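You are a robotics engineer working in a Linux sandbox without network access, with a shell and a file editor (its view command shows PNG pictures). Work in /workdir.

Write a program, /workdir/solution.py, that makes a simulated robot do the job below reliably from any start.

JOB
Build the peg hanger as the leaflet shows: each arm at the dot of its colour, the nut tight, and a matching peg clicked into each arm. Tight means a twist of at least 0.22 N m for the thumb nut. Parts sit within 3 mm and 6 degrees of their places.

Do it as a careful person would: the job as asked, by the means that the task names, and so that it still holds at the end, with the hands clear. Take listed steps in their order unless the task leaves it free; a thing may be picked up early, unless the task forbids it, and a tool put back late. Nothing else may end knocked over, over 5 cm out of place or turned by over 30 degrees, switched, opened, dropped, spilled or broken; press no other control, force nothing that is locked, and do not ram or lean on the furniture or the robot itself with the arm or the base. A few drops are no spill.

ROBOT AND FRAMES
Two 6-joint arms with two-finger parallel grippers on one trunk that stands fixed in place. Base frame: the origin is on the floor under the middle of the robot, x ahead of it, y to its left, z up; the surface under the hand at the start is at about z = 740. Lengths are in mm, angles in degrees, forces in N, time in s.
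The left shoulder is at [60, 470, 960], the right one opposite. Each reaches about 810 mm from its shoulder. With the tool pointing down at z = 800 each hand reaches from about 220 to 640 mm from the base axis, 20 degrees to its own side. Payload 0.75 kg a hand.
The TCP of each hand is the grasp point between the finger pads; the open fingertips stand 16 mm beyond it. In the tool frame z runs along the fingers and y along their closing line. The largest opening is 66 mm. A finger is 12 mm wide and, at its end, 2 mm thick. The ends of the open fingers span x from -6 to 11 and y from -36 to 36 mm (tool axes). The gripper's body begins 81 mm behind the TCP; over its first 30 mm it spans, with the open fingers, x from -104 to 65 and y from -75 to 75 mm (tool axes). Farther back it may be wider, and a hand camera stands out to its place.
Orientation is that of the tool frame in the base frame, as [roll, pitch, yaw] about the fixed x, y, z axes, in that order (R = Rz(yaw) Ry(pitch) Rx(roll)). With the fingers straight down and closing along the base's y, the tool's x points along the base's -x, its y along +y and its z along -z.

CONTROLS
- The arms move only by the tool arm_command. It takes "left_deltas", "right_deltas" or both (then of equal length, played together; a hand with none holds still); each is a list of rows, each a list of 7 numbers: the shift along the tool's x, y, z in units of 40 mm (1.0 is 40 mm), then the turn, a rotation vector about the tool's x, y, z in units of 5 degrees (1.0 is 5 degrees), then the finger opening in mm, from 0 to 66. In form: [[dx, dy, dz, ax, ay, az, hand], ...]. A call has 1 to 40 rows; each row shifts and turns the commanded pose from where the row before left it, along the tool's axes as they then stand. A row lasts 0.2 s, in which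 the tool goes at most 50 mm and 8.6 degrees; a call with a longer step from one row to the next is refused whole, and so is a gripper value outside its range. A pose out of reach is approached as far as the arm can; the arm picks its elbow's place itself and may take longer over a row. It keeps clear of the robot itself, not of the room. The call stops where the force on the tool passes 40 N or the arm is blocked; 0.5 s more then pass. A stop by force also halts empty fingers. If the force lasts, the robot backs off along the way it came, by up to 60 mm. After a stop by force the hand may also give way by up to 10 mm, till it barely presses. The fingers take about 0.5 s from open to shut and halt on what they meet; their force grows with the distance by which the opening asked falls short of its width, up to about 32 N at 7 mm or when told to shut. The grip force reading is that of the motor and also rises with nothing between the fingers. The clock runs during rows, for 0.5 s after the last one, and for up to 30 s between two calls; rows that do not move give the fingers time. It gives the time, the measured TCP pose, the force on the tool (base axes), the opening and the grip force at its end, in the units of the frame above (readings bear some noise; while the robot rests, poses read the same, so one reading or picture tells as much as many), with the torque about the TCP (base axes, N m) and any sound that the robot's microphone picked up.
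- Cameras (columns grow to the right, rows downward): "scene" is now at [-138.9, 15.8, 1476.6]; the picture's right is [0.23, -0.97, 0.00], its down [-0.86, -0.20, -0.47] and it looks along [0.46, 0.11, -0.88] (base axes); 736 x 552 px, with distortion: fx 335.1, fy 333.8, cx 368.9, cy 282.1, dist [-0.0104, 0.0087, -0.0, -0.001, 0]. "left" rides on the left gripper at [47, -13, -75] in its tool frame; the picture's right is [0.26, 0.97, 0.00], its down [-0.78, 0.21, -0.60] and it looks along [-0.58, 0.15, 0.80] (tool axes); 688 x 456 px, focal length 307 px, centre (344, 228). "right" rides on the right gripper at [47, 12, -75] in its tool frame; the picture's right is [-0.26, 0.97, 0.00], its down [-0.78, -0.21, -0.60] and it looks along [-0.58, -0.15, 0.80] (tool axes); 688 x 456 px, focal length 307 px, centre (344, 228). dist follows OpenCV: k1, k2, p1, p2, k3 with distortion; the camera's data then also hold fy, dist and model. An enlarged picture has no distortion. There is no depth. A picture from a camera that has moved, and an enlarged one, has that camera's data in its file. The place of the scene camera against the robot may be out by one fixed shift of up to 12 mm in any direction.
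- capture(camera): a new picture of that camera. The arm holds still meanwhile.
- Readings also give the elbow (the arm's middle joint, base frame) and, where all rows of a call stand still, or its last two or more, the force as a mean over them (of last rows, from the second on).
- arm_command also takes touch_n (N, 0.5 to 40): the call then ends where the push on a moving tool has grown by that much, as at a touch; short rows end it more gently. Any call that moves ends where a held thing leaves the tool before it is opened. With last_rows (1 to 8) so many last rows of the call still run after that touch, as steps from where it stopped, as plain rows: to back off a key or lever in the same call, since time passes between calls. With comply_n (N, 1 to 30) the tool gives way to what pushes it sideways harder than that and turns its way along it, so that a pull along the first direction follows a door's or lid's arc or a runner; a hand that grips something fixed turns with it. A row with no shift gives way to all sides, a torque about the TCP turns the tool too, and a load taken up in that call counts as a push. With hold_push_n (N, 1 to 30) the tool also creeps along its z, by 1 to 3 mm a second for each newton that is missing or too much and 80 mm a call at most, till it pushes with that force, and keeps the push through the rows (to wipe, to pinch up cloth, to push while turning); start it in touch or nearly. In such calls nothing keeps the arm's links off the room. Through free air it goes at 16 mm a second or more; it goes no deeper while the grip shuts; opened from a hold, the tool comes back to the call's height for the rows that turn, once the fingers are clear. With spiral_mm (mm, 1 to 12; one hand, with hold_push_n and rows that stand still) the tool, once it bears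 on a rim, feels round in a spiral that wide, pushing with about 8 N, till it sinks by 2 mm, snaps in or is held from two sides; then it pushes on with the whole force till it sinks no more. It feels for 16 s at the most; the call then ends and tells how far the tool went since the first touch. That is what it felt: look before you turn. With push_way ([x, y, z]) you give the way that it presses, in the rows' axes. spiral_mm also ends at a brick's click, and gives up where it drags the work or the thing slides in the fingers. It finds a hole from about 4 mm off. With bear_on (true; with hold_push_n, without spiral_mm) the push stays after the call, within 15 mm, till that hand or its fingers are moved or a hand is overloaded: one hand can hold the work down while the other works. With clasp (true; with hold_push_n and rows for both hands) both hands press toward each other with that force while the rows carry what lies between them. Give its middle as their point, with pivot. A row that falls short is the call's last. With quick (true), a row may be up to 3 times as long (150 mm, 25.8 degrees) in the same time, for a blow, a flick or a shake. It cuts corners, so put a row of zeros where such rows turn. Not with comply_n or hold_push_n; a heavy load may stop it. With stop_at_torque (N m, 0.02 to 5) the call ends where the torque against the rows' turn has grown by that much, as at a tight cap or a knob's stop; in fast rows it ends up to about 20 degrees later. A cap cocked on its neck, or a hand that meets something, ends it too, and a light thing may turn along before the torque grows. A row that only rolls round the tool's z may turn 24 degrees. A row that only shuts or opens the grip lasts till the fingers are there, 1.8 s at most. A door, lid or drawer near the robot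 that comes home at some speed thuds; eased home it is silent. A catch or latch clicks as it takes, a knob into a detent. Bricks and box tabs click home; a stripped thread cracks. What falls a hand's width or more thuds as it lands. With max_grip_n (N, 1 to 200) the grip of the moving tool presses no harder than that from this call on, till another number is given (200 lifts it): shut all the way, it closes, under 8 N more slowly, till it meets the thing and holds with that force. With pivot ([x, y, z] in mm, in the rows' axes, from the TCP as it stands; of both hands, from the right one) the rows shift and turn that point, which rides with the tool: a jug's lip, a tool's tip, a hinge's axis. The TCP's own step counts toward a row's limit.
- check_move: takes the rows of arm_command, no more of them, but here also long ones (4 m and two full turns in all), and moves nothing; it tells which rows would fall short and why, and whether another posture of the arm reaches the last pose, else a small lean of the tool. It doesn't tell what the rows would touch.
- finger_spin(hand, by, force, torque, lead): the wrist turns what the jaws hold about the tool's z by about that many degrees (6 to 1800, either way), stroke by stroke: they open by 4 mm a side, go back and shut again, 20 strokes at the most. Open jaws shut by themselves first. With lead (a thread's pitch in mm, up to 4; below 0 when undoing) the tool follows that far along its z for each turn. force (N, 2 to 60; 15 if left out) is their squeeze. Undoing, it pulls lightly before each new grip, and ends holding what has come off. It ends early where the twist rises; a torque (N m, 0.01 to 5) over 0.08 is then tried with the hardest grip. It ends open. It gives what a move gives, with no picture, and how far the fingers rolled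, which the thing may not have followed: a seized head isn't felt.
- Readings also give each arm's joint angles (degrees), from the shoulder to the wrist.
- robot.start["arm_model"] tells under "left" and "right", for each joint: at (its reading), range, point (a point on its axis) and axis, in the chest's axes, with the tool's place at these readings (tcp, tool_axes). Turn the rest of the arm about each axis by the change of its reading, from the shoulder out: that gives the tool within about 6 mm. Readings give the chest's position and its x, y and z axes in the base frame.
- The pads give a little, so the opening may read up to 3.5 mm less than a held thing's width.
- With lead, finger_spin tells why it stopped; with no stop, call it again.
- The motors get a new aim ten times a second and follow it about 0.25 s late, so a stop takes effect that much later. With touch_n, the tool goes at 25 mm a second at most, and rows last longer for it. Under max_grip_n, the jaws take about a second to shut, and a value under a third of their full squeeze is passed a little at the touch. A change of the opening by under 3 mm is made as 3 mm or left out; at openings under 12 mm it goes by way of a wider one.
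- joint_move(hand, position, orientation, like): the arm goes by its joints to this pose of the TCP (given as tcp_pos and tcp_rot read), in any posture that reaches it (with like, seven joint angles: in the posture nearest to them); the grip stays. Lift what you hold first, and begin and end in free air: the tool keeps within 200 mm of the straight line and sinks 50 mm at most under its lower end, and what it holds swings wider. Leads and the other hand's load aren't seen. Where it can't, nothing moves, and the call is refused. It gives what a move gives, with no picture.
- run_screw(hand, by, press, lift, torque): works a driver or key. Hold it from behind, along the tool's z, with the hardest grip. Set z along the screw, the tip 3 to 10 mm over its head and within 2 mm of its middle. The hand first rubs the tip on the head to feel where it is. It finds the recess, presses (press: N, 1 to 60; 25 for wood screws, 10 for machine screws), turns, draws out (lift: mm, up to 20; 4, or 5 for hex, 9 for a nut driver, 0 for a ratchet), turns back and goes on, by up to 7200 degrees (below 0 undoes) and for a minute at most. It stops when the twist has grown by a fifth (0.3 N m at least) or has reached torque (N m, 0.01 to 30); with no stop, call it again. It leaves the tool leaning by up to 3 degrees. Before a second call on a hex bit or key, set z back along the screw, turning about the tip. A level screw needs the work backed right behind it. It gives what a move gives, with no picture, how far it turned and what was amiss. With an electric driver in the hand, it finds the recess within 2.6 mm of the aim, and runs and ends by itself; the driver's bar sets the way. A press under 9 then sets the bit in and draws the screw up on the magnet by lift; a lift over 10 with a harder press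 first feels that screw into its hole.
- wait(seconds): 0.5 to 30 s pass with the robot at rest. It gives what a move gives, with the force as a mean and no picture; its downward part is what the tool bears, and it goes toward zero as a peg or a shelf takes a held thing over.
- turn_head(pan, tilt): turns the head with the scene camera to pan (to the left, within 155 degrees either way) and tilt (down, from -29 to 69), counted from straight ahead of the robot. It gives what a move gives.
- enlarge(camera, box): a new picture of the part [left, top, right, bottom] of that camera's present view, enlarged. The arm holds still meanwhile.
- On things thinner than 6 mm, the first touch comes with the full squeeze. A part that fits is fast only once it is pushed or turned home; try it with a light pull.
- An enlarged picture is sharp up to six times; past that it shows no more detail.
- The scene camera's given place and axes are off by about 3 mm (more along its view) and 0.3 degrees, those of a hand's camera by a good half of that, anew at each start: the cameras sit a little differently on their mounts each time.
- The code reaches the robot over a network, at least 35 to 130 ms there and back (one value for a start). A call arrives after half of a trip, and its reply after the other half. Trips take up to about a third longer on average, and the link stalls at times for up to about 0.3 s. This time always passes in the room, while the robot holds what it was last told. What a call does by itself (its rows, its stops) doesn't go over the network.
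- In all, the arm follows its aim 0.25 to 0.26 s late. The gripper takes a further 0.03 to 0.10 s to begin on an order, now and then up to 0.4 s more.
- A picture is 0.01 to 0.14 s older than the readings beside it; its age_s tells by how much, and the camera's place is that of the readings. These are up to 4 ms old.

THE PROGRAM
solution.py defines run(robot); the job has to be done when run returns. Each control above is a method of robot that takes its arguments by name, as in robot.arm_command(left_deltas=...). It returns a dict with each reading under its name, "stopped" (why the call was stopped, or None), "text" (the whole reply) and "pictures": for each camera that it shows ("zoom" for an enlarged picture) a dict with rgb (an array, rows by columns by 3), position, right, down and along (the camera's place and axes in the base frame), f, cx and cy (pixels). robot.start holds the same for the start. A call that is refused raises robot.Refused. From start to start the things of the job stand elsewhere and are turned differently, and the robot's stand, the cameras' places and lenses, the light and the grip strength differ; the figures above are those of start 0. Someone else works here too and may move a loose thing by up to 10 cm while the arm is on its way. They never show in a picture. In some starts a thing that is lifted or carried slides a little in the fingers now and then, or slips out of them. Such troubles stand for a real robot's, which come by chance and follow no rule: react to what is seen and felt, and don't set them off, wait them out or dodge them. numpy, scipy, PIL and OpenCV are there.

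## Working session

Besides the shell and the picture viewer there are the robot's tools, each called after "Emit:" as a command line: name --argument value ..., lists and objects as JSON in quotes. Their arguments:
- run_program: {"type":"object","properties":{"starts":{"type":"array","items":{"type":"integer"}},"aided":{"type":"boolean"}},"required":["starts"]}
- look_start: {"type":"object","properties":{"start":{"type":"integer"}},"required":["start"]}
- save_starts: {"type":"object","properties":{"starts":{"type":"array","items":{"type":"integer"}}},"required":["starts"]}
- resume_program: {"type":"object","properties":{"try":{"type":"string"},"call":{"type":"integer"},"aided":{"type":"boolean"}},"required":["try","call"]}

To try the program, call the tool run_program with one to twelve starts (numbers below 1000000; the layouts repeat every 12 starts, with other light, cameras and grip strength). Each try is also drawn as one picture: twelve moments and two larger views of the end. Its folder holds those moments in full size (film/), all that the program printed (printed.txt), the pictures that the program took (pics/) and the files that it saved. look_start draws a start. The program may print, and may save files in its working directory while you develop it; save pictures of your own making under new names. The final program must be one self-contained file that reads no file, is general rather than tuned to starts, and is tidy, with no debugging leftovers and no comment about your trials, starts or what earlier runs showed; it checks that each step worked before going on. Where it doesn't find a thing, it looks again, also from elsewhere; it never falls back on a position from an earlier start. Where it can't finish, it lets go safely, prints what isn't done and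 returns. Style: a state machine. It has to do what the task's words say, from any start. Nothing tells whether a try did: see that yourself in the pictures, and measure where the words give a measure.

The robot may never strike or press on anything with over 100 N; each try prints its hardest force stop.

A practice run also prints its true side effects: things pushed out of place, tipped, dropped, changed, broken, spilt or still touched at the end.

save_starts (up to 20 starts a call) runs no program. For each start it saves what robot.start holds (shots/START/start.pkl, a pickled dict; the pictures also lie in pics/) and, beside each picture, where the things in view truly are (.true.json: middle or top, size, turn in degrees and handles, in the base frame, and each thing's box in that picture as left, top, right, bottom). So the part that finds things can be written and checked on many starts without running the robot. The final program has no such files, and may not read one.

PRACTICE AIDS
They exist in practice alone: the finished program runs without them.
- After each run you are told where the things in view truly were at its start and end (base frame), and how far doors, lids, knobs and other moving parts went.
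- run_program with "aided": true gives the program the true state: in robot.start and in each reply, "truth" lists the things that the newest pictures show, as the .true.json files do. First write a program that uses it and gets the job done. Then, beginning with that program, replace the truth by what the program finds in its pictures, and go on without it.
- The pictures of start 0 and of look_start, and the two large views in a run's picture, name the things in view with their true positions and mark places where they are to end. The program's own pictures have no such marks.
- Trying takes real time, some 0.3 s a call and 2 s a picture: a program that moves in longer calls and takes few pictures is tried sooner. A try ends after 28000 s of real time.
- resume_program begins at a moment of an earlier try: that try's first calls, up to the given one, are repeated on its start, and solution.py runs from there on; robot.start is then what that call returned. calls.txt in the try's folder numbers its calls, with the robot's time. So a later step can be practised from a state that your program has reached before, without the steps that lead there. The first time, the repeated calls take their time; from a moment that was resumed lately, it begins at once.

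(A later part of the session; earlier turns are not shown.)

```bash
cd /workdir && cat src/50_planning.py src/60_world.py
```

```text
# ---------------------------------------------------------------- choosing hands and grips

class Hold:
    """A hand at a part that has some pose, with one of the part's grips, which it may come at with a `skew`."""

    def __init__(self, hand, grip, frame, cost, skew=(0, 0)):
        self.hand, self.grip, self.frame, self.cost, self.skew = hand, grip, frame, cost, skew
        self.key, self.free = (hand.side, id(grip)), None
        self.opening = min(grip.opening + 0.5 * abs(skew[0]) + 0.1 * abs(skew[1]), WIDEST)

    def tool_at(self, frame):
        return frame @ self.grip.askew(*self.skew)

    @property
    def tool(self):
        return self.tool_at(self.frame)


def strain(links, angles):
    """How badly a posture suits fine work: stretched, near a joint limit or twisted."""
    room = links.room(angles)
    stretch = np.maximum(60 + Links.STRAIGHT - angles[..., 2], 0) / 17
    cost = (stretch ** 2 + (np.maximum(28 - angles[..., 4], 0) / 12) ** 2 + (np.maximum(9 - room, 0) / 6) ** 2
            + np.abs(angles[..., 3]) / 120 + np.abs(angles[..., 5]) / 150)
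    return np.where(room > 1.5, cost, np.inf)


class Planner:
    """Finds the way of one part to a goal: in one hand, by way of the table, or from hand to hand."""

    SPOTS = [(x, y) for x in (305, 360, 420) for y in range(-240, 241, 60)]
    MEETING = (370, 0, 960)
    SKEWS = [(yaw, roll) for yaw in (0, 14, -14, 27, -27) for roll in (0, 16, -16)][1:]

    def __init__(self, hands, room, part, failed=()):
        self.hands, self.room, self.part, self.failed = hands, room, part, failed

    def holds(self, frames, costs=0.0, among=None, skew=(0, 0)):
        """The holds within reach at some poses of the part, cheapest first; `among` limits hands and grips."""
        frames, found = np.array(frames), []
        for hand in self.hands.values():
            grips = self.part.grips if among is None else [hold.grip for hold in among.values() if hold.hand is hand]
            if grips and len(frames):
                tools = frames[:, None] @ np.array([grip.askew(*skew) for grip in grips])
                cost = strain(hand.links, hand.links.solve(tools)) + np.reshape(costs, (-1, 1))
                cost += [2 * self.failed.count((hand.side, id(grip))) for grip in grips]
                found += [Hold(hand, grips[g], frames[f], cost[f, g], skew) for f, g in np.argwhere(cost < 20)]
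        return sorted(found, key=lambda hold: hold.cost)

    def free(self, hold):
        """Whether the hand fits there, open and shut, and can lift from there."""
        if hold.free is None:
            hand, tool = hold.hand, hold.tool
            hold.free = (all(self.room.hand_clearance(hand.gripper, tool, opening)[0] >= 0
                             for opening in (hold.opening, hold.grip.width))
                         and hand.links.room(hand.links.solve(raised(tool, 45))) > -2)
            if hold.free and any(hold.skew):
                cloud = apply(inverse(hold.frame) @ tool, hand.gripper.cloud(hold.opening))
                hold.free = self.part.shape.distance(cloud).min() > 2.5
        return hold.free

    def best_of_each(self, holds):
        """For each hand and grip, the cheapest hold that is free."""
        best = {}
        for hold in holds:
            if hold.key not in best and self.free(hold):
                best[hold.key] = hold
        return best

    def linked(self, frames, ends):
        """For each pose of the part, the (cost, hold there, end) that lead on to one of the ends, cheapest first."""
        links = {frame.tobytes(): [] for frame in frames}
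        for hold in self.holds(frames, among=ends):
            end = ends[hold.key]
            links[hold.frame.tobytes()].append((hold.cost + hold.grip.cost + end.cost, hold, end))
        return [sorted(links[frame.tobytes()], key=lambda link: link[0]) for frame in frames]

    def direct(self, takes, puts):
        for key in takes.keys() & puts.keys():
            yield takes[key].cost + takes[key].grip.cost + puts[key].cost, [takes[key], puts[key]]

    def table_poses(self, rests):
        part = self.part
        frames = [part.laid(rest, yaw, spot, TABLE) for rest in rests for spot in self.SPOTS for yaw in range(0, 360, 20)]
        points = apply_all(np.array(frames), part.points[::5])
        return [frame for frame, height in zip(frames, self.room.height(points, 2).max(1)) if height < TABLE + 15]

    def by_table(self, takes, puts):
        frames = self.table_poses(self.part.rests[:1])
        pairs = [(downs, ups) for downs, ups in zip(self.linked(frames, takes), self.linked(frames, puts)) if downs and ups]
        for downs, ups in sorted(pairs, key=lambda pair: pair[0][0][0] + pair[1][0][0])[:25]:
            down, up = (next((link for link in links if self.free(link[1])), None) for links in (downs, ups))
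            if down and up:
                yield down[0] + up[0] + 4, [down[2], down[1], up[1], up[2]]

    def apart(self, giver, taker):
        """Whether two hands can hold the part together, the one coming and the other leaving."""
        for back_giver, back_taker in ((0, 0), (0, 15), (0, 40), (15, 0), (40, 0)):
            cloud = apply(backed(taker.grip.frame, back_taker), taker.hand.gripper.cloud(taker.grip.opening))
            for opening in (giver.grip.width, giver.grip.opening):
                bodies = giver.hand.gripper.bodies(backed(giver.grip.frame, back_giver), opening)
                for (shape, frame), margin in zip(bodies, (7, 7, 22)):
                    if shape.distance(apply(inverse(frame), cloud)).min() < margin:
                        return False
        return True

    def by_hand(self, takes, puts):
        frames = [pose(rot_z(yaw) @ rest, self.MEETING) for yaw in range(0, 360, 15) for rest in self.part.airs]
        pairs = {}
        for gives, gets in zip(self.linked(frames, takes), self.linked(frames, puts)):
            for give, get in itertools.product(gives, gets):
                key, cost = (give[1].key, get[1].key), give[0] + get[0] + 5
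                if give[1].hand is not get[1].hand and cost < pairs.get(key, (np.inf,))[0]:
                    pairs[key] = cost, [give[2], give[1], get[1], get[2]]
        for cost, holds in sorted(pairs.values(), key=lambda pair: pair[0]):
            give, get = holds[1:3]
            facing = (give.tool[1, 2] - get.tool[1, 2]) * give.hand.links.sign > 0.6
            if facing and norm(give.grip.point - get.grip.point) > 15 and self.apart(give, get):
                yield cost, holds

    def by_relay(self, takes, puts):
        """Ways from one hand to the other and back."""
        relays = [Hold(hand, grip, None, 0) for hand in self.hands.values() for grip in self.part.grips]
        for cost, holds in itertools.islice(self.by_hand({hold.key: hold for hold in relays}, puts), 12):
            for first_cost, first in itertools.islice(self.by_hand(takes, {holds[1].key: holds[0]}), 1):
                yield first_cost + cost, first[:3] + holds[1:]

    def aside(self, hand):
        """The hold in which a hand lays its load down on a free part of the table, however it grips it."""
        hold = Hold(hand, Grip(apply(inverse(hand.hold), PINCH), hand.hold[:3, :3].T, hand.width + 1.3, 0), None, 0)
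        for drop in (0, 8, 20, 40):
            for rest in self.part.rests[isinstance(self.part, Peg):]:
                frames = [raised(frame, drop) for frame in self.table_poses([rest])]
                for best in self.best_of_each(self.holds(frames, among={hold.key: hold})).values():
                    return best
        raise Setback(f"there is no place to put the {self.part.name} down")

    def plan(self, goals, costs):
        """The cheapest (cost, holds): one to take and one to put, and two more between them for each change of grip."""
        takes = self.best_of_each(self.holds([self.part.frame]))
        puts = self.best_of_each(self.holds(goals, costs))
        puts = {key: hold for key, hold in puts.items() if hold.grip.precise}
        best = (np.inf, None)

        def better(plans):
            return min([best, *plans], key=lambda plan: plan[0])

        best = better(self.direct(takes, puts))
        if isinstance(self.part, Peg):
            if best[0] > 6:
                best = better(itertools.islice(self.by_hand(takes, puts), 1))
            if best[0] > 22:
                best = better(itertools.islice(self.by_relay(takes, puts), 2))
        elif lean_of(self.part.frame) > 45:
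            upright_again = self.best_of_each(self.holds(self.table_poses(self.part.rests[:1])))
            best = better(itertools.islice(self.by_hand(takes, upright_again), 1))
        elif best[0] > 6:
            best = better(self.by_table(takes, puts))
            if best[0] > 14 and isinstance(self.part, Arm):
                askew = [hold for skew in self.SKEWS
                         for hold in self.holds([self.part.frame], 1 + abs(skew[0]) / 14 + abs(skew[1]) / 8, skew=skew)]
                best = better(self.by_table(self.best_of_each(sorted(askew, key=lambda hold: hold.cost)), puts))
        return best


# ---------------------------------------------------------------- the places that the leaflet gives the parts

class Seat:
    """A place for one part on the hub or on a seated arm, filled in a step of the leaflet.

    `entry` is how far above its place the part starts to go in; `bite` further down it is surely in.
    """

    def __init__(self, step, kind, colour, base, local, entry, bite):
        self.step, self.kind, self.colour, self.name = step, kind, colour, kind(colour).name
        self.base, self.local, self.entry, self.bite = base, local, entry, bite
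        self.part, self.done = None, False

    @property
    def host(self):
        return self.base.part if isinstance(self.base, Seat) else self.base

    @property
    def frame(self):
        frame = (self.host or self.base).frame @ self.local
        return upright(heading(frame), frame[:3, 3])

    def takes(self, part):
        return isinstance(part, self.kind) and part.colour == self.colour

    def gap(self, part):
        """How far the part's tip is above its place."""
        return apply(part.frame, part.tip)[2] - apply(self.frame, part.tip)[2]

    def offset(self, part):
        """How far the part's tip is beside its place."""
        return norm((apply(part.frame, part.tip) - apply(self.frame, part.tip))[:2])

    def bites(self, part):
        return self.gap(part) < self.entry - self.bite

    def holds(self, part):
        highest = Nut.THREAD + 2.5 if self.kind is Nut else 1.6
        return -2 < self.gap(part) < highest and self.offset(part) < 2.5 and lean_of(part.frame) < 5

    def goals(self):
        """The poses in which the part may be let go, and what each costs."""
        if self.kind is Arm:
            return [self.frame, raised(self.frame, 7.8), raised(self.frame, 7.8) @ pose(rot_y(-4))], [0, 1, 2]
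        yaws = np.arange(0, {Peg: 360, Nut: 45, Disc: 15}[self.kind], 7.5)
        frames = [self.frame @ upright(yaw, Nut.THREAD * (self.kind is Nut) * UP) for yaw in yaws]
        return frames, [2.5 * (self.kind is Peg and yaw % 180 > 0) for yaw in yaws]


def seats_on(hub, colours):
    arms = [Seat(2 if colour in COLOURS[:2] else 3, Arm, colour, hub, upright(45 * k, rot_z(45 * k) @ SLOT), -SLOT[2], 3)
            for k, colour in enumerate(colours)]
    pegs = [Seat(arm.step + 4, Peg, arm.colour, arm, pose(None, Arm.SOCKET), Peg.PIN, 2) for arm in arms]
    disc = Seat(4, Disc, "dark", hub, np.eye(4), STUD_TOP, 3)
    nut = Seat(5, Nut, "teal", disc, pose(None, Disc.HEIGHT * UP), STUD_TOP - Disc.HEIGHT, 3)
    return sorted(arms + [disc, nut] + pegs, key=lambda seat: (seat.step, -seat.frame[0, 3]))


# ---------------------------------------------------------------- what is where

class World:
    """The fixtures, the seats and the loose parts, as the cameras last showed them."""

    PLATFORM = Thing(Shape([box((-200, 185), (-700, 700), (TABLE, 865))]), np.eye(4))
    PLAY = (1.5, 1.5, 0.05, 0.1, 0.1, 2)
    SLIPS = [pose(rot_y(pivot), (x, 0, z)) for pivot in (0, 6, -6, 12, -12, 20, -20, 30, -30, 42, -42)
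             for x in (0, 4, -4, 9, -9) for z in (0, 4, -4, 9, -9)]

    def __init__(self, eyes, hands, hub, colours, leaflet):
        self.eyes, self.hands = eyes, hands
        self.hub, self.stand = Thing(hub_shape(colours), hub), Thing(stand_shape(), hub)
        self.leaflet, self.rack = leaflet and Thing(*leaflet), None
        self.seats, self.loose = seats_on(self.hub, colours), []

    @property
    def parts(self):
        return self.loose + [seat.part for seat in self.seats if seat.part]

    @property
    def nut(self):
        return next(seat for seat in self.seats if seat.kind is Nut)

    def items(self, *without):
        things = [self.PLATFORM, self.hub, self.stand, self.leaflet, self.rack] + self.parts
        return [thing.item for thing in things if thing and thing not in without]

    def room(self, *without):
        return Room(self.items(*without, *(hand.load for hand in self.hands.values())))

    def hand_bodies(self, view):
        return [item for side, hand in self.hands.items() for item in hand.bodies[:2 if side == view.camera else None]]

    def blockers(self, view, *without):
        """Everything that may hide a part from a camera."""
        return self.items(self.leaflet, *without) + self.hand_bodies(view)

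    def ground(self, point):
        return HUB_TOP + STAND_FLOOR if norm((point - self.stand.frame[:3, 3])[:2]) < STAND_RADIUS else TABLE

    def refit(self, view, thing, sigmas, start=None, reaches=(3.0, 1.5, 0.8, 0.5)):
        """Fit a thing near a pose that is off by about these sigmas."""
        start = thing.frame if start is None else start
        return fit_shape([(view, self.blockers(view, thing))], thing.shape, start, thing.loosely(start, sigmas), reaches)

    def survey(self, sign):
        """Look over the left (1) or right (-1) half of the table for loose parts."""
        corners = [(x, sign * y, TABLE) for x, far in ((230, 540), (840, 580)) for y in (-50, far)]
        view = self.eyes.zoom("scene", np.array(corners), 0)
        for part in list(self.loose):
            if view.inside(view.pixels(part.corners)).all():
                start = part.frame
                fit = self.refit(view, part, (4, 4, 4, 0.5, 0.5, 2), reaches=(4.0, 2.0))
                if not fit.good(0.4, 15) or norm(level_with(view, part, fit.frame, start)[:3, 3] - start[:3, 3]) > 7:
                    self.loose.remove(part)
        self.discover(view)

    def discover(self, view):
        """Add the parts that a picture shows and that are not yet known."""
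        known = [(Shape([lathe([(46, STAND_FLOOR), (46, 0)])]), self.hub.frame)] + self.items(self.stand, self.rack)
        found = find_parts(view, self.ground, self.blockers(view), known)
        self.loose += found
        self.line_up([part for part in found if isinstance(part, Peg) and lean_of(part.frame) < 10])

    def line_up(self, pegs):
        """Pegs stand with their jaws along the rack, whose place and direction follow from theirs."""
        if self.rack is None and len(pegs) > 4:
            places = np.array([peg.frame[:3, 3] for peg in pegs])
            yaw = min(range(180), key=lambda yaw: np.ptp(places @ rot_z(yaw)[:, 1]))
            local = places @ rot_z(yaw)
            (left, near, _), (right, far, _) = local.min(0) - 25, local.max(0) + 25
            self.rack = Thing(Shape([box((left, right), (near, far), (TABLE, RACK_TOP - 2))]), upright(yaw, (0, 0, 0)))
        for peg in pegs:
            peg.frame = upright(heading((self.rack or peg).frame), [*peg.frame[:2, 3], RACK_TOP])

    def look_closely(self, hand, part):
        """Measure a part that a hand is about to take with that hand's camera."""
        view = self.eyes.zoom(hand.side, part.corners, 14)
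        start = slide_search(view, part.shape, part.frame, 14, self.blockers(view, part))[0]
        if part.corners_low(part.frame) < RACK_TOP:
            sigmas = (6, 6, 1 if isinstance(part, Peg) else 2.5, 0.6, 0.6, 6)
            fit = self.refit(view, part, sigmas, level_with(view, part, start, part.frame))
        else:
            fit = self.refit(view, part, (3, 3, 3, 4, 4, 4), start)
        if not fit.good(0.55):
            raise Setback(f"the {part.name} is not where it was")
        part.frame = fit.frame

    def realign(self):
        """Measure the seated arms again: they have play in their slots, and so has the hub in the stand."""
        view = self.eyes.zoom("scene", self.stand.corners, 0)
        for seat in self.seats:
            if seat.kind is Peg:
                arm = seat.host
                starts = [self.hub.frame @ pose(rot_z(yaw)) @ inverse(self.hub.frame) @ arm.frame for yaw in (0, 3, -3, 6, -6)]
                fit = max((self.refit(view, arm, self.PLAY, start) for start in starts), key=lambda fit: fit.share)
                arm.frame = fit.frame if fit.good(0.55) else arm.frame
                if seat.done:
                    seat.part.frame = upright(heading(seat.part.frame), seat.frame[:3, 3])

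    def watch(self, seat, part, cameras):
        """Pictures of a part at its seat, with the seat's host measured anew and each camera lined up on it."""
        host, sights = seat.host, []
        for camera in cameras:
            view = self.eyes.zoom(camera, np.vstack([part.corners, host.corners]), 10)
            if camera == "scene":
                fit = self.refit(view, host, self.PLAY)
                host.frame = fit.frame if fit.good(0.55) else host.frame
            else:
                start = slide_search(view, host.shape, host.frame, 6, self.blockers(view, host))[0]
                fit = self.refit(view, host, (2, 2, 2, 0.2, 0.2, 0.3), start)
                if fit.good(0.5):
                    anchor = apply(inverse(host.frame), seat.frame[:3, 3])
                    view.frame = shifted(view.frame, seat.frame[:3, 3] - apply(fit.frame, anchor))
                elif self.hands[camera].load:
                    continue
            sights.append((view, self.blockers(view, part)))
        return sights

    def locate(self, hand, seat):
        """Measure a load over its seat from the head and from the other hand; it may have slid or swung in the grip."""
        part, pinch = hand.load, hand.frame @ pose(None, PINCH)
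        if not hand.gripping:
            raise Setback(f"the {part.name} has fallen")
        sights = self.watch(seat, part, [camera for camera in Eyes.CAMERAS if camera != hand.side or seat.kind is Peg])

        def refine(start):
            return fit_shape(sights, part.shape, start, about(inverse(start) @ pinch, (2, 1, 2, 1.2, 4, 1.2)))

        fit = refine(part.frame)
        if not fit.good(0.62):
            evidence = Evidence([view for view, _ in sights], part.shape, self.hand_bodies)
            starts = sorted((pinch @ slip @ inverse(pinch) @ part.frame for slip in self.SLIPS), key=evidence)
            fit = max([fit, *map(refine, starts[-3:])], key=lambda fit: fit.share * evidence(fit.frame))
        if not fit.good(0.4):
            raise Setback(f"the {part.name} has slipped in the {hand.side} hand")
        hand.hold, part.frame = inverse(hand.frame) @ fit.frame, fit.frame

    def inspect(self, seat):
        """Measure the part in a seat with all cameras. Returns whether it is there at all."""
        part, fits = seat.part, []
        sights = self.watch(seat, part, Eyes.CAMERAS)
        home = seat.frame if seat.kind is Arm else upright(heading(part.frame), seat.frame[:3, 3])
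        for start in (part.frame if seat.kind is Nut else home, part.frame, raised(home, 5), raised(home, seat.entry)):
            fits.append(fit_shape(sights, part.shape, start, part.loosely(start, (1.5, 1.5, 4, 3, 3, 4))))
            if fits[-1].good(0.65):
                break
        fit = max(fits, key=lambda fit: fit.share)
        part.frame = fit.frame
        return fit.good(0.45)
```

```bash
cd /workdir && cat src/15_gripper.py src/20_parts.py src/25_room.py src/30_links.py src/35_finding.py
```

```text
# ---------------------------------------------------------------- the gripper, in the tool frame

PINCH = np.array([3.5, 0.0, 15.0])
FINGERTIP = np.array([8.5, 0.0, 16.3])
WIDEST = 66.0


def tool_axes(azimuth, tilt):
    """Fingers leaning from straight down toward an azimuth, closing level, with the camera underneath."""
    return rot_z(azimuth) @ rot_y(180 - tilt)


def finger_shape(sign):
    sections = [(16.3, -1.5, 8.5, 0, 2), (-8, -11.5, 13.8, 2.7, 13.2), (-30, -20.5, 18.5, 5.2, 23.3),
                (-47, -28, 28.5, 7.1, 27.5), (-72, -19.5, 19.5, 8.2, 28.3)]
    corners = [[(x, sign * y, z) for x in sides[:2] for y in sides[2:]] for z, *sides in sections]
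    return Shape([Solid(np.vstack(corners[first:last])) for first, last in ((0, 2), (1, 3), (2, 5))], "dark")


class Gripper:
    """The bodies of one hand, and points on them for collision checks; the first `tips` are on the fingertips."""

    FINGERS = {sign: finger_shape(sign) for sign in (1, -1)}

    def __init__(self, side):
        camera = 12.5 if side == "right" else -12.5
        camera = box((42, 64), (camera - 11, camera + 11), (-93, -70))
        bulk = [box((-20, 20), (-76, 76), (-99, -72)), box((-40, 45), (-23, 23), (-135, -85)),
                box((-36, 36), (-36, 36), (-235, -135)), box((-119, -40), (-24, 24), (-140, -93))]
        self.palm = Shape([camera] + bulk, "dark")
        solids = self.FINGERS[1].solids
        tip, rest = np.vstack([solids[0].corners, skin(solids[:1], 3.5)]), skin(solids[1:], 9)
        groups = [(tip, 1), (tip * [1, -1, 1], -1), (rest, 1), (rest * [1, -1, 1], -1),
                  (np.vstack([skin([camera], 9), skin(bulk, 19)]), 0)]
        self.points = np.vstack([points for points, _ in groups])
        self.travel = np.vstack([np.tile([0, sign / 2, 0], (len(points), 1)) for points, sign in groups])
        self.tips = 2 * len(tip)

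    def cloud(self, opening):
        return self.points + opening * self.travel

    def fingers(self, tool, opening):
        return [(shape, tool @ pose(None, (0, sign * opening / 2, 0))) for sign, shape in self.FINGERS.items()]

    def bodies(self, tool, opening):
        return self.fingers(tool, opening) + [(self.palm, tool)]


class Grip:
    """A way to hold a part: `frame` is the tool's pose in the part's frame. Only `precise` ones serve to fit it."""

    def __init__(self, point, axes, width, cost, play=12.0, precise=True):
        self.frame = pose(axes, np.asarray(point, float) - axes @ PINCH)
        self.point, self.width, self.cost, self.precise = np.asarray(point, float), width, cost, precise
        self.opening = min(width + play, WIDEST)

    def askew(self, yaw, roll):
        """The tool turned about the part's z and x; the part lines itself up as the fingers shut."""
        if not yaw and not roll:
            return self.frame
        axes = rot_z(yaw) @ rot_x(roll)
        return pose(axes, self.point - axes @ self.point + abs(roll) / 8 * UP) @ self.frame


# ---------------------------------------------------------------- the parts, each in its own frame

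TABLE, RACK_TOP = 740.0, 760.0
COLOURS = ("green", "red", "blue", "yellow")

# The hub's origin is the middle of its top face; slot k points 45 k degrees from its x.
HUB_TOP = 833.0
DOT_CIRCLE, DOT_RADIUS = 16.8, 4.65
STUD_TOP = 28.0
SLOT = np.array([24.45, 0.0, -14.0])
STAND_RADIUS, STAND_FLOOR, STAND_RIM = 127.0, -18.0, -14.0


def hub_shape(colours):
    core = Solid(apply(upright(22.5, (0, 0, 0)), np.vstack([circle(25.9, z, count=8) for z in (SLOT[2], -0.3)])))
    stud = lathe([(5.0, 0), (5.0, STUD_TOP)], count=12)
    dots = [Mark(circle(DOT_RADIUS, 0, DOT_CIRCLE * np.array([cos(45 * k), sin(45 * k)]), 16), colour)
            for k, colour in enumerate(colours)]
    return Shape([core, stud], None, dots)


def stand_shape():
    """The stand with the hub's blocks, in the hub's frame."""
    half = np.array([(31.2, 5.55), (43.3, 5.55), (43.3, 17.9), (31.2, 12.9)])
    outline = np.vstack([half, (half * [1, -1]) @ rot_z(45)[:2, :2].T])
    block = np.vstack([np.column_stack([outline, np.full(len(outline), z)]) for z in (STAND_FLOOR, -0.5)])
    sector = np.array([(radius * cos(a), radius * sin(a), z) for radius in (103.5, STAND_RADIUS)
                       for a in (0, 7.5, 15, 22.5) for z in (-33, STAND_RIM)])
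    return Shape([lathe([(STAND_RADIUS - 1, -33), (STAND_RADIUS - 1, STAND_FLOOR)], count=32)]
                 + [Solid(block @ rot_z(45 * k).T, 99) for k in range(8)]
                 + [Solid(sector @ rot_z(22.5 * k).T, 99) for k in range(16)])


class Thing:
    """A shape at a pose."""

    def __init__(self, shape, frame):
        self.shape, self.frame = shape, frame

    @property
    def middle(self):
        return apply(self.frame, self.shape.middle)

    @property
    def corners(self):
        return apply(self.frame, self.shape.corners)

    @property
    def item(self):
        return self.shape, self.frame

    def loosely(self, frame, sigmas):
        """The covariance of a pose with these errors along and about the base axes, at the thing's middle."""
        return about(pose(frame[:3, :3].T, self.shape.middle), sigmas)


class Part(Thing):
    """A loose part. `rests` are the ways it can lie, the first being the right way up; `tip` goes in first."""

    shapes, marks, airs = {}, [], [np.eye(3)]

    def __init__(self, colour, frame=None):
        key = (type(self), colour)
        if key not in self.shapes:
            self.shapes[key] = Shape(self.solids, colour, self.marks)
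        super().__init__(self.shapes[key], frame)
        self.colour, self.name = colour, f"{colour} {type(self).__name__.lower()}"

    def corners_low(self, frame):
        return apply(frame, self.shape.corners)[:, 2].min()

    def laid(self, rest, yaw, place, height):
        """The pose in which it lies on a level surface with its middle over a place."""
        axes = rot_z(yaw) @ rest
        middle = axes @ self.shape.middle
        return pose(axes, (place[0] - middle[0], place[1] - middle[1], height - (self.shape.corners @ axes[2]).min()))


class Arm(Part):
    """Origin: the bottom of the head's back; x runs to the socket."""

    SOCKET = np.array([91.55, 0.0, 18.6])
    HEIGHT = 14.0
    solids = [box((0, 6.3), (-8.5, 8.5), (0, HEIGHT), 0.9), box((1, 86), (-4.96, 4.96), (0, HEIGHT), 0.9),
              lathe([(8.75, 0), (9.45, 0.7), (9.45, 17.9), (8.75, 18.6)], SOCKET[:2])]
    rests = [np.eye(3), rot_x(90), rot_x(-90), rot_y(-2.9) @ rot_x(180)]
    airs = [rot_x(roll) for roll in (45, -45, 90, -90)]
    points = skin(solids, 5)
    tip = np.array([4.0, 0.0, 0.0])
    grips = ([Grip((x, 0, 7.2), tool_axes(flip, tilt), 10.0, cost + 0.8 * (tilt < 0))
              for x, cost in ((53, 0), (38, 0.5), (66, 1.2), (22, 2)) for tilt in range(-30, 71, 10) for flip in (0, 180)]
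             + [Grip((3.25, 0, 12.6), tool_axes(0, tilt), 17.0, 1.5, 9) for tilt in (*range(24, 50, 4), *range(50, 68, 2))]
             + [Grip((91.55, 0, 11), tool_axes(azimuth, tilt), 18.9, 2.5, precise=False)
                for azimuth in range(0, 360, 15) for tilt in (15, 35, 48, 58) if abs(sin(azimuth)) < 0.8]
             + [Grip((x, 0, 7), rot_x(roll) @ tool_axes(flip, tilt), width, 1, precise=False)
                for roll, width in ((90, HEIGHT), (-90, HEIGHT), (180, 10.0))
                for x in (28, 66) for flip in (0, 180) for tilt in range(-30, 61, 15)])


class Peg(Part):
    """Origin: under the collar; x runs across the jaws."""

    PIN = 9.0
    solids = [Solid([(sx * (half - bx), sy * (6.05 - by), z - (bz if z == 60 else 0))
                     for half, z in ((7.62, 4), (7.07, 46.8), (3.12, 60)) for sx in (1, -1) for sy in (1, -1)
                     for bx, by, bz in ((0.4, 0, 0.4), (0, 0.4, 0.4), (0.4, 0.4, 0))]),
              lathe([(8, 0), (8, 3.2), (7.2, 4)], count=20),
              lathe([(2.3, -PIN), (3.2, 1 - PIN), (3.2, 0.5)], count=12)]
    rests = [np.eye(3), rot_y(-2.5) @ rot_z(-90) @ rot_x(-90), rot_y(91.5)]
    points = skin(solids, 5)
    tip = np.array([0.0, 0.0, -PIN])
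    grips = [Grip(rot_z(azimuth + flip) @ (0.8, 0, z), tool_axes(azimuth + flip, tilt), width, cost)
             for azimuth, z, width, cost in ((0, 50, 12.1, 0.6), (0, 32, 12.1, 0), (0, 20, 12.1, 0.2),
                                             (90, 41, 14.4, 0.2), (90, 20, 15.0, 0))
             for flip in (0, 180) for tilt in (10, 20, 30, 38, 46, 54, 62, 69, 76, 83, 90)]


class Disc(Part):
    """Origin: the middle of its underside."""

    HEIGHT = 9.0
    solids = [lathe([(29.1, 0), (29.5, 0.4), (29.5, HEIGHT - 0.4), (29.1, HEIGHT)], count=48)]
    rests = [np.eye(3)]
    points = skin(solids, 6)
    tip = np.zeros(3)
    grips = [Grip((0, 0, 3.2 + 5 * sin(tilt)), tool_axes(azimuth, tilt), 59.0, tilt / 40)
             for azimuth in range(0, 360, 15) for tilt in range(0, 56, 8)]


class Nut(Part):
    """Origin: the middle of its underside; a lobe lies on its x. It drops over the stud to `THREAD` above its place."""

    HEIGHT, THREAD, PITCH = 18.0, 9.4, 1.5
    solids = ([lathe([(12, 0), (12, 5)]), lathe([(16.15, 4.4), (16.15, 17.8)], count=16)]
              + [lathe([(5.7, 4.6), (5.7, 17.8)], (12.3 * cos(a), 12.3 * sin(a)), 16) for a in range(0, 360, 45)])
    rests = [np.eye(3)]
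    points = skin(solids, 6)
    tip = np.zeros(3)
    grips = [Grip(rot_z(azimuth) @ (2, 0, 9), tool_axes(azimuth, tilt), 35.5, abs(tilt - 38) / 20)
             for azimuth in np.arange(22.5, 360, 45) for tilt in (15, 30, 38, 45, 52)]


# ---------------------------------------------------------------- obstacles

class Room:
    """Height maps, in millimetre cells, of some (shape, pose) pairs on the table, each grown by a margin."""

    CORNER, SIZE = np.array([100.0, -800.0]), np.array([1000, 1600])
    MARGINS = (1, 4, 14)

    def __init__(self, items):
        bodies = sorted((apply(frame, solid.corners) for shape, frame in items for solid in shape.solids),
                        key=lambda corners: corners[:, 2].max())
        self.maps = [np.full(self.SIZE, TABLE + margin, np.float32) for margin in self.MARGINS]
        for corners in bodies:
            outline = cv2.convexHull(((corners[:, :2] - self.CORNER)[:, ::-1] * 16).round().astype(np.int32))
            for heights, margin in zip(self.maps, self.MARGINS):
                top = float(corners[:, 2].max() + margin)
                cv2.fillConvexPoly(heights, outline, top, shift=4)
                cv2.polylines(heights, [outline], True, top, 2 * margin - 1, shift=4)

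    def height(self, points, level=0):
        cells = np.clip((points[..., :2] - self.CORNER + 0.5).astype(int), 0, self.SIZE - 1)
        return self.maps[level][cells[..., 0], cells[..., 1]]

    def clearance(self, points, level):
        """The least height of each set of points above the map of that level."""
        return (points[..., 2] - self.height(points, level)).min(-1)

    def hand_clearance(self, gripper, tools, opening):
        """The same for a gripper at work: its fingertips may come closer to things than the rest of it."""
        points = apply_all(np.reshape(tools, (-1, 4, 4)), gripper.cloud(opening))
        return np.minimum(self.clearance(points[:, :gripper.tips], 0), self.clearance(points[:, gripper.tips:], 1))


# ---------------------------------------------------------------- the robot's geometry

def turns(axis, angles):
    """Rotations about the y (1) or z (2) axis, one for each angle."""
    a, b = (2, 0) if axis == 1 else (0, 1)
    matrices = np.zeros(np.shape(angles) + (3, 3))
    matrices[..., axis, axis] = 1
    matrices[..., a, a] = matrices[..., b, b] = cos(angles)
    matrices[..., b, a], matrices[..., a, b] = sin(angles), -sin(angles)
    return matrices


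class Links:
    """The kinematics of one arm. Joints: waist, shoulder, elbow, forearm roll, wrist bend, wrist roll."""

    UPPER_ARM = np.array([59.5, 0, 300])
    FOREARM, HAND = 300.0, 199.7
    STRAIGHT = bearing(UPPER_ARM[[2, 0]])
    LOWEST = np.array([-150, -60, STRAIGHT + 18, -160, 12, -160])
    HIGHEST = np.array([150, 70, 150, 160, 116, 160])

    def __init__(self, side):
        self.sign = -1 if side == "left" else 1
        self.shoulder = np.array([60.0, -470.0 * self.sign, 960.0])

    def chain(self, angles):
        """The frames of the upper arm, the forearm, the wrist and the tool."""
        angles = np.asarray(angles, float)
        frames = np.zeros(angles.shape[:-1] + (4, 4, 4))
        frames[..., 3, 3] = 1
        upper = turns(2, self.sign * angles[..., 0]) @ turns(1, angles[..., 1])
        fore = upper @ turns(1, angles[..., 2])
        wrist = fore @ turns(2, self.sign * angles[..., 3]) @ turns(1, angles[..., 4])
        tool = wrist @ turns(2, self.sign * angles[..., 5])
        place = self.shoulder
        for link, (axes, step) in enumerate([(upper, 0), (fore, upper @ self.UPPER_ARM),
                                             (wrist, fore[..., 2] * self.FOREARM), (tool, tool[..., 2] * self.HAND)]):
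            place = place + step
            frames[..., link, :3, :3], frames[..., link, :3, 3] = axes, place
        return frames

    def forward(self, angles):
        return self.chain(angles)[..., 3, :, :]

    def jacobian(self, angles):
        """The TCP's shift (mm) and turn (degrees) for one degree of each joint."""
        upper, fore, wrist, tool = self.chain(angles)
        axes = np.array([self.sign * UP, upper[:3, 1], upper[:3, 1], self.sign * fore[:3, 2], wrist[:3, 1],
                         self.sign * tool[:3, 2]])
        pivots = np.array([upper, upper, fore, wrist, wrist, wrist])[:, :3, 3]
        return np.vstack([np.radians(np.cross(axes, tool[:3, 3] - pivots)).T, axes.T])

    def solve(self, frames):
        """The joint angles for tool poses, with the elbow up and a positive wrist bend; nan out of reach."""
        frames = np.asarray(frames)
        x, y, z = np.moveaxis(frames[..., :3, 3] - self.HAND * frames[..., :3, 2] - self.shoulder, -1, 0)
        upper = norm(self.UPPER_ARM)
        closing = (x * x + y * y + z * z - upper ** 2 - self.FOREARM ** 2) / (2 * upper * self.FOREARM)
        bend = np.degrees(np.arccos(np.where(np.abs(closing) < 1, closing, np.nan)))
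        waist = bearing((x, y))
        shoulder = (bearing((z, np.hypot(x, y))) - self.STRAIGHT
                    - bearing((upper + self.FOREARM * cos(bend), self.FOREARM * sin(bend))))
        fore = turns(2, waist) @ turns(1, shoulder + bend + self.STRAIGHT)
        hand = np.moveaxis(np.swapaxes(fore, -1, -2) @ frames[..., :3, :3], (-2, -1), (0, 1))
        return np.stack([self.sign * waist, shoulder, bend + self.STRAIGHT, self.sign * bearing(hand[:, 2]),
                         np.degrees(np.arccos(np.clip(hand[2, 2], -1, 1))),
                         self.sign * bearing((-hand[2, 0], hand[2, 1]))], -1)

    def room(self, angles):
        """The degrees left to the nearest joint limit; negative beyond one or out of reach."""
        return np.nan_to_num(np.minimum(angles - self.LOWEST, self.HIGHEST - angles).min(-1), nan=-90)

    def lag(self, angles, direction):
        """How far the motors' aim has to lead the joints, against gravity and friction, to move them that way."""
        upper, fore, wrist, _ = self.chain(angles)[:, :2, 3]
        load = (norm(fore - upper) * np.sign(angles[1] + self.STRAIGHT) + norm(wrist - upper)) / 1000
        middle = np.array([0, 0.07 - 2.4 * load, -0.1, 0, -0.2, 0])
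        width = np.array([0.15, 0.48 + 0.9 * load, 0.45, 0.15, 0.22, 0.15])
        return middle + width * direction


# ---------------------------------------------------------------- finding things in the scene camera's pictures

def plan_view(view, height, xs, ys, step):
    """The picture as seen from straight above at some height, and the point of each of its cells."""
    x, y = np.meshgrid(np.arange(*xs, step), np.arange(*ys, step), indexing="ij")
    points = np.stack([x, y, np.full_like(x, height)], -1)
    return cv2.cvtColor(sample(view.rgb, view.pixels(points)), cv2.COLOR_RGB2HSV), points


def find_stand(view):
    """The middle of the wooden ring that holds the hub."""
    hsv, points = plan_view(view, HUB_TOP + STAND_RIM, (200, 900), (-500, 500), 4.0)
    wood = (np.abs(hsv[..., 0] - 36) < 18) & (hsv[..., 1] > 0.22)
    radius = np.hypot(*np.mgrid[-38:39, -38:39]) * 4
    pattern = 1.0 * (np.abs(radius - 91) < 31) - (np.abs(radius - 142) < 8) - 2 * (radius < 38)
    score = cv2.filter2D(wood.astype(np.float32), -1, pattern)
    return points[np.unravel_index(score.argmax(), score.shape)]


def find_hub(view):
    """The hub's pose from its ring of dots, and the colour of each slot; None if the dots do not show."""
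    colours, dots = [], []
    for colour in COLOURS:
        _, _, stats, centres = cv2.connectedComponentsWithStats((view.map(colour) > 0.5).astype(np.uint8))
        for stat, dot in zip(stats[1:], view.on_plane(centres[1:], HUB_TOP)):
            if 35 < stat[cv2.CC_STAT_AREA] / view.scale(dot) ** 2 / -unit(dot - view.eye)[2] < 100:
                colours.append(colour)
                dots.append(dot)
    if len(dots) < 6:
        return None

    def gaps(frame):
        return np.linalg.norm(apply(frame, circle(DOT_CIRCLE, 0, count=8))[:, None] - dots, axis=2)

    frames = [upright((bearing(a - b) + 22.5) % 45 - 22.5, (a + b) / 2) for a, b in itertools.combinations(dots, 2)]
    frame = min(frames, key=lambda frame: np.minimum(gaps(frame).min(1), 4).sum())
    seen = [colours[row.argmin()] if row.min() < 4 else None for row in gaps(frame)]
    seen = [colour or seen[k - 4] for k, colour in enumerate(seen)]
    return (frame, seen) if all(seen.count(colour) == 2 for colour in COLOURS) else None


def find_leaflet(view, hub, blockers):
    """The leaflet as a wall that leans back from the near edge of the bright sheet behind the stand."""
    hsv, points = plan_view(view, TABLE, (hub[0, 3] + 60, hub[0, 3] + 400), (-520, 520), 4.0)
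    hidden = covered(view, points.reshape(-1, 3), blockers).reshape(points.shape[:2])
    sheet = (hsv[..., 2] > 1.2 * np.percentile(hsv[..., 2], 35)) & (hsv[..., 1] < 0.2) & ~hidden
    sheet = cv2.morphologyEx(sheet.astype(np.uint8), cv2.MORPH_OPEN, np.ones((2, 4))) > 0
    columns = np.flatnonzero(sheet.any(0))
    if len(columns) < 20:
        return None
    edge = points[sheet[:, columns].argmax(0), columns]

    def foot_at(yaw):
        depths = edge @ rot_z(yaw)[:, 0]
        depth = np.percentile(depths, 8)
        return (np.abs(depths - depth) < 4).sum(), yaw, depth

    _, yaw, depth = max(map(foot_at, range(-30, 31)))
    across = np.percentile(edge @ rot_z(yaw)[:, 1], [1, 99])
    steps = [box((18 * k, 220), across, (0, 40 * k + 40)) for k in range(8)]
    return Shape(steps), upright(yaw, rot_z(yaw) @ (depth - 3, 0, TABLE))


def blobs(view, colour, known):
    """The pixels of each patch of a colour that lies outside a mask of known things, nearest first."""
    mask = ((view.map(colour) > 0.5) & (known == 0)).astype(np.uint8)
    mask = cv2.morphologyEx(mask, cv2.MORPH_OPEN, np.ones((2, 2)))
    count, labels, stats, centres = cv2.connectedComponentsWithStats(cv2.dilate(mask, np.ones((7, 5))))
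    for label in range(1, count):
        if stats[label, cv2.CC_STAT_AREA] > 60:
            pixels = np.argwhere((labels == label) & (mask > 0))[:, ::-1].astype(float)
            if 110 < len(pixels) / view.scale(view.on_plane(centres[label], TABLE)) ** 2 < 5000:
                yield pixels


def guesses(view, part, pixels, ground):
    """The poses in which a part could make a patch, the usual ones first."""
    floor = ground(view.on_plane(pixels.mean(0), HUB_TOP + STAND_FLOOR))
    spots = view.on_plane(pixels, floor + 8)
    middle = spots.mean(0)
    yaw = bearing(np.linalg.svd(spots[:, :2] - middle[:2], full_matrices=False)[2][0])
    if isinstance(part, Peg):
        yield [raised(upright(turn, view.on_plane(pixels.mean(0), RACK_TOP + 30)), -30) for turn in (0, 90)]
        yield [part.laid(rest, yaw + turn, middle, floor) for rest in part.rests[1:] for turn in (0, 180)]
    elif isinstance(part, Arm):
        for rests in (part.rests[:1], part.rests[1:]):
            yield [part.laid(rest, yaw + turn, middle, floor) for rest in rests for turn in (0, 180)]
    else:
        yield [part.laid(part.rests[0], turn, middle, floor) for turn in (0, 15, 30)[:3 if isinstance(part, Nut) else 1]]


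def level_with(view, part, frame, like):
    """The part moved along the line of sight to the height that it has in another pose."""
    middle = apply(frame, part.shape.middle)
    return shifted(frame, view.on_plane(view.pixels(middle), apply(like, part.shape.middle)[2]) - middle)


def explain(view, candidates, pixels, ground, blockers):
    """The one of the candidate parts that makes a patch, with its pose set, or None."""
    best, best_score = None, 0.5
    rounds = [guesses(view, part, pixels, ground) for part in candidates]
    for frames in itertools.zip_longest(*rounds, fillvalue=[]):
        for part, guess in [(part, guess) for part, some in zip(candidates, frames) for guess in some]:
            start = level_with(view, part, slide_search(view, part.shape, guess, 28, blockers)[0], guess)
            slack = 0.3 if part.corners_low(guess) < RACK_TOP else 4
            fit = fit_shape([(view, blockers)], part.shape, start, part.loosely(start, (9, 9, 5, slack, slack, 12)),
                            (4, 2, 1.5))
            mask = cv2.dilate(paint(view, [(part.shape, fit.frame)]), np.ones((3, 3)))
            score = fit.share * sample(mask, pixels[None]).mean() * min(1, fit.count / 30)
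            if score > best_score:
                best, best_score = type(part)(part.colour, level_with(view, part, fit.frame, guess)), score
        best_score += 0.15 * (best is not None)
        if best_score > 0.9:
            break
    return best


def find_parts(view, ground, blockers, known):
    """The parts in a picture that are not among the known ones."""
    mask = cv2.dilate(paint(view, known), np.ones((5, 5)))
    patches = [(colour, pixels) for colour in COLOURS + ("teal", "dark") for pixels in blobs(view, colour, mask)]
    found = []
    for colour, pixels in sorted(patches, key=lambda patch: -patch[1][:, 1].max()):
        spot = view.on_plane(pixels.mean(0), TABLE)
        if 200 < spot[0] < 920 and abs(spot[1]) < 640 and view.inside(pixels).all():
            kinds = {"teal": [Nut], "dark": [Disc]}.get(colour, [Arm, Peg])
            part = explain(view, [kind(colour) for kind in kinds], pixels, ground, blockers + [p.item for p in found])
            found += [part] if part else []
    return found
```

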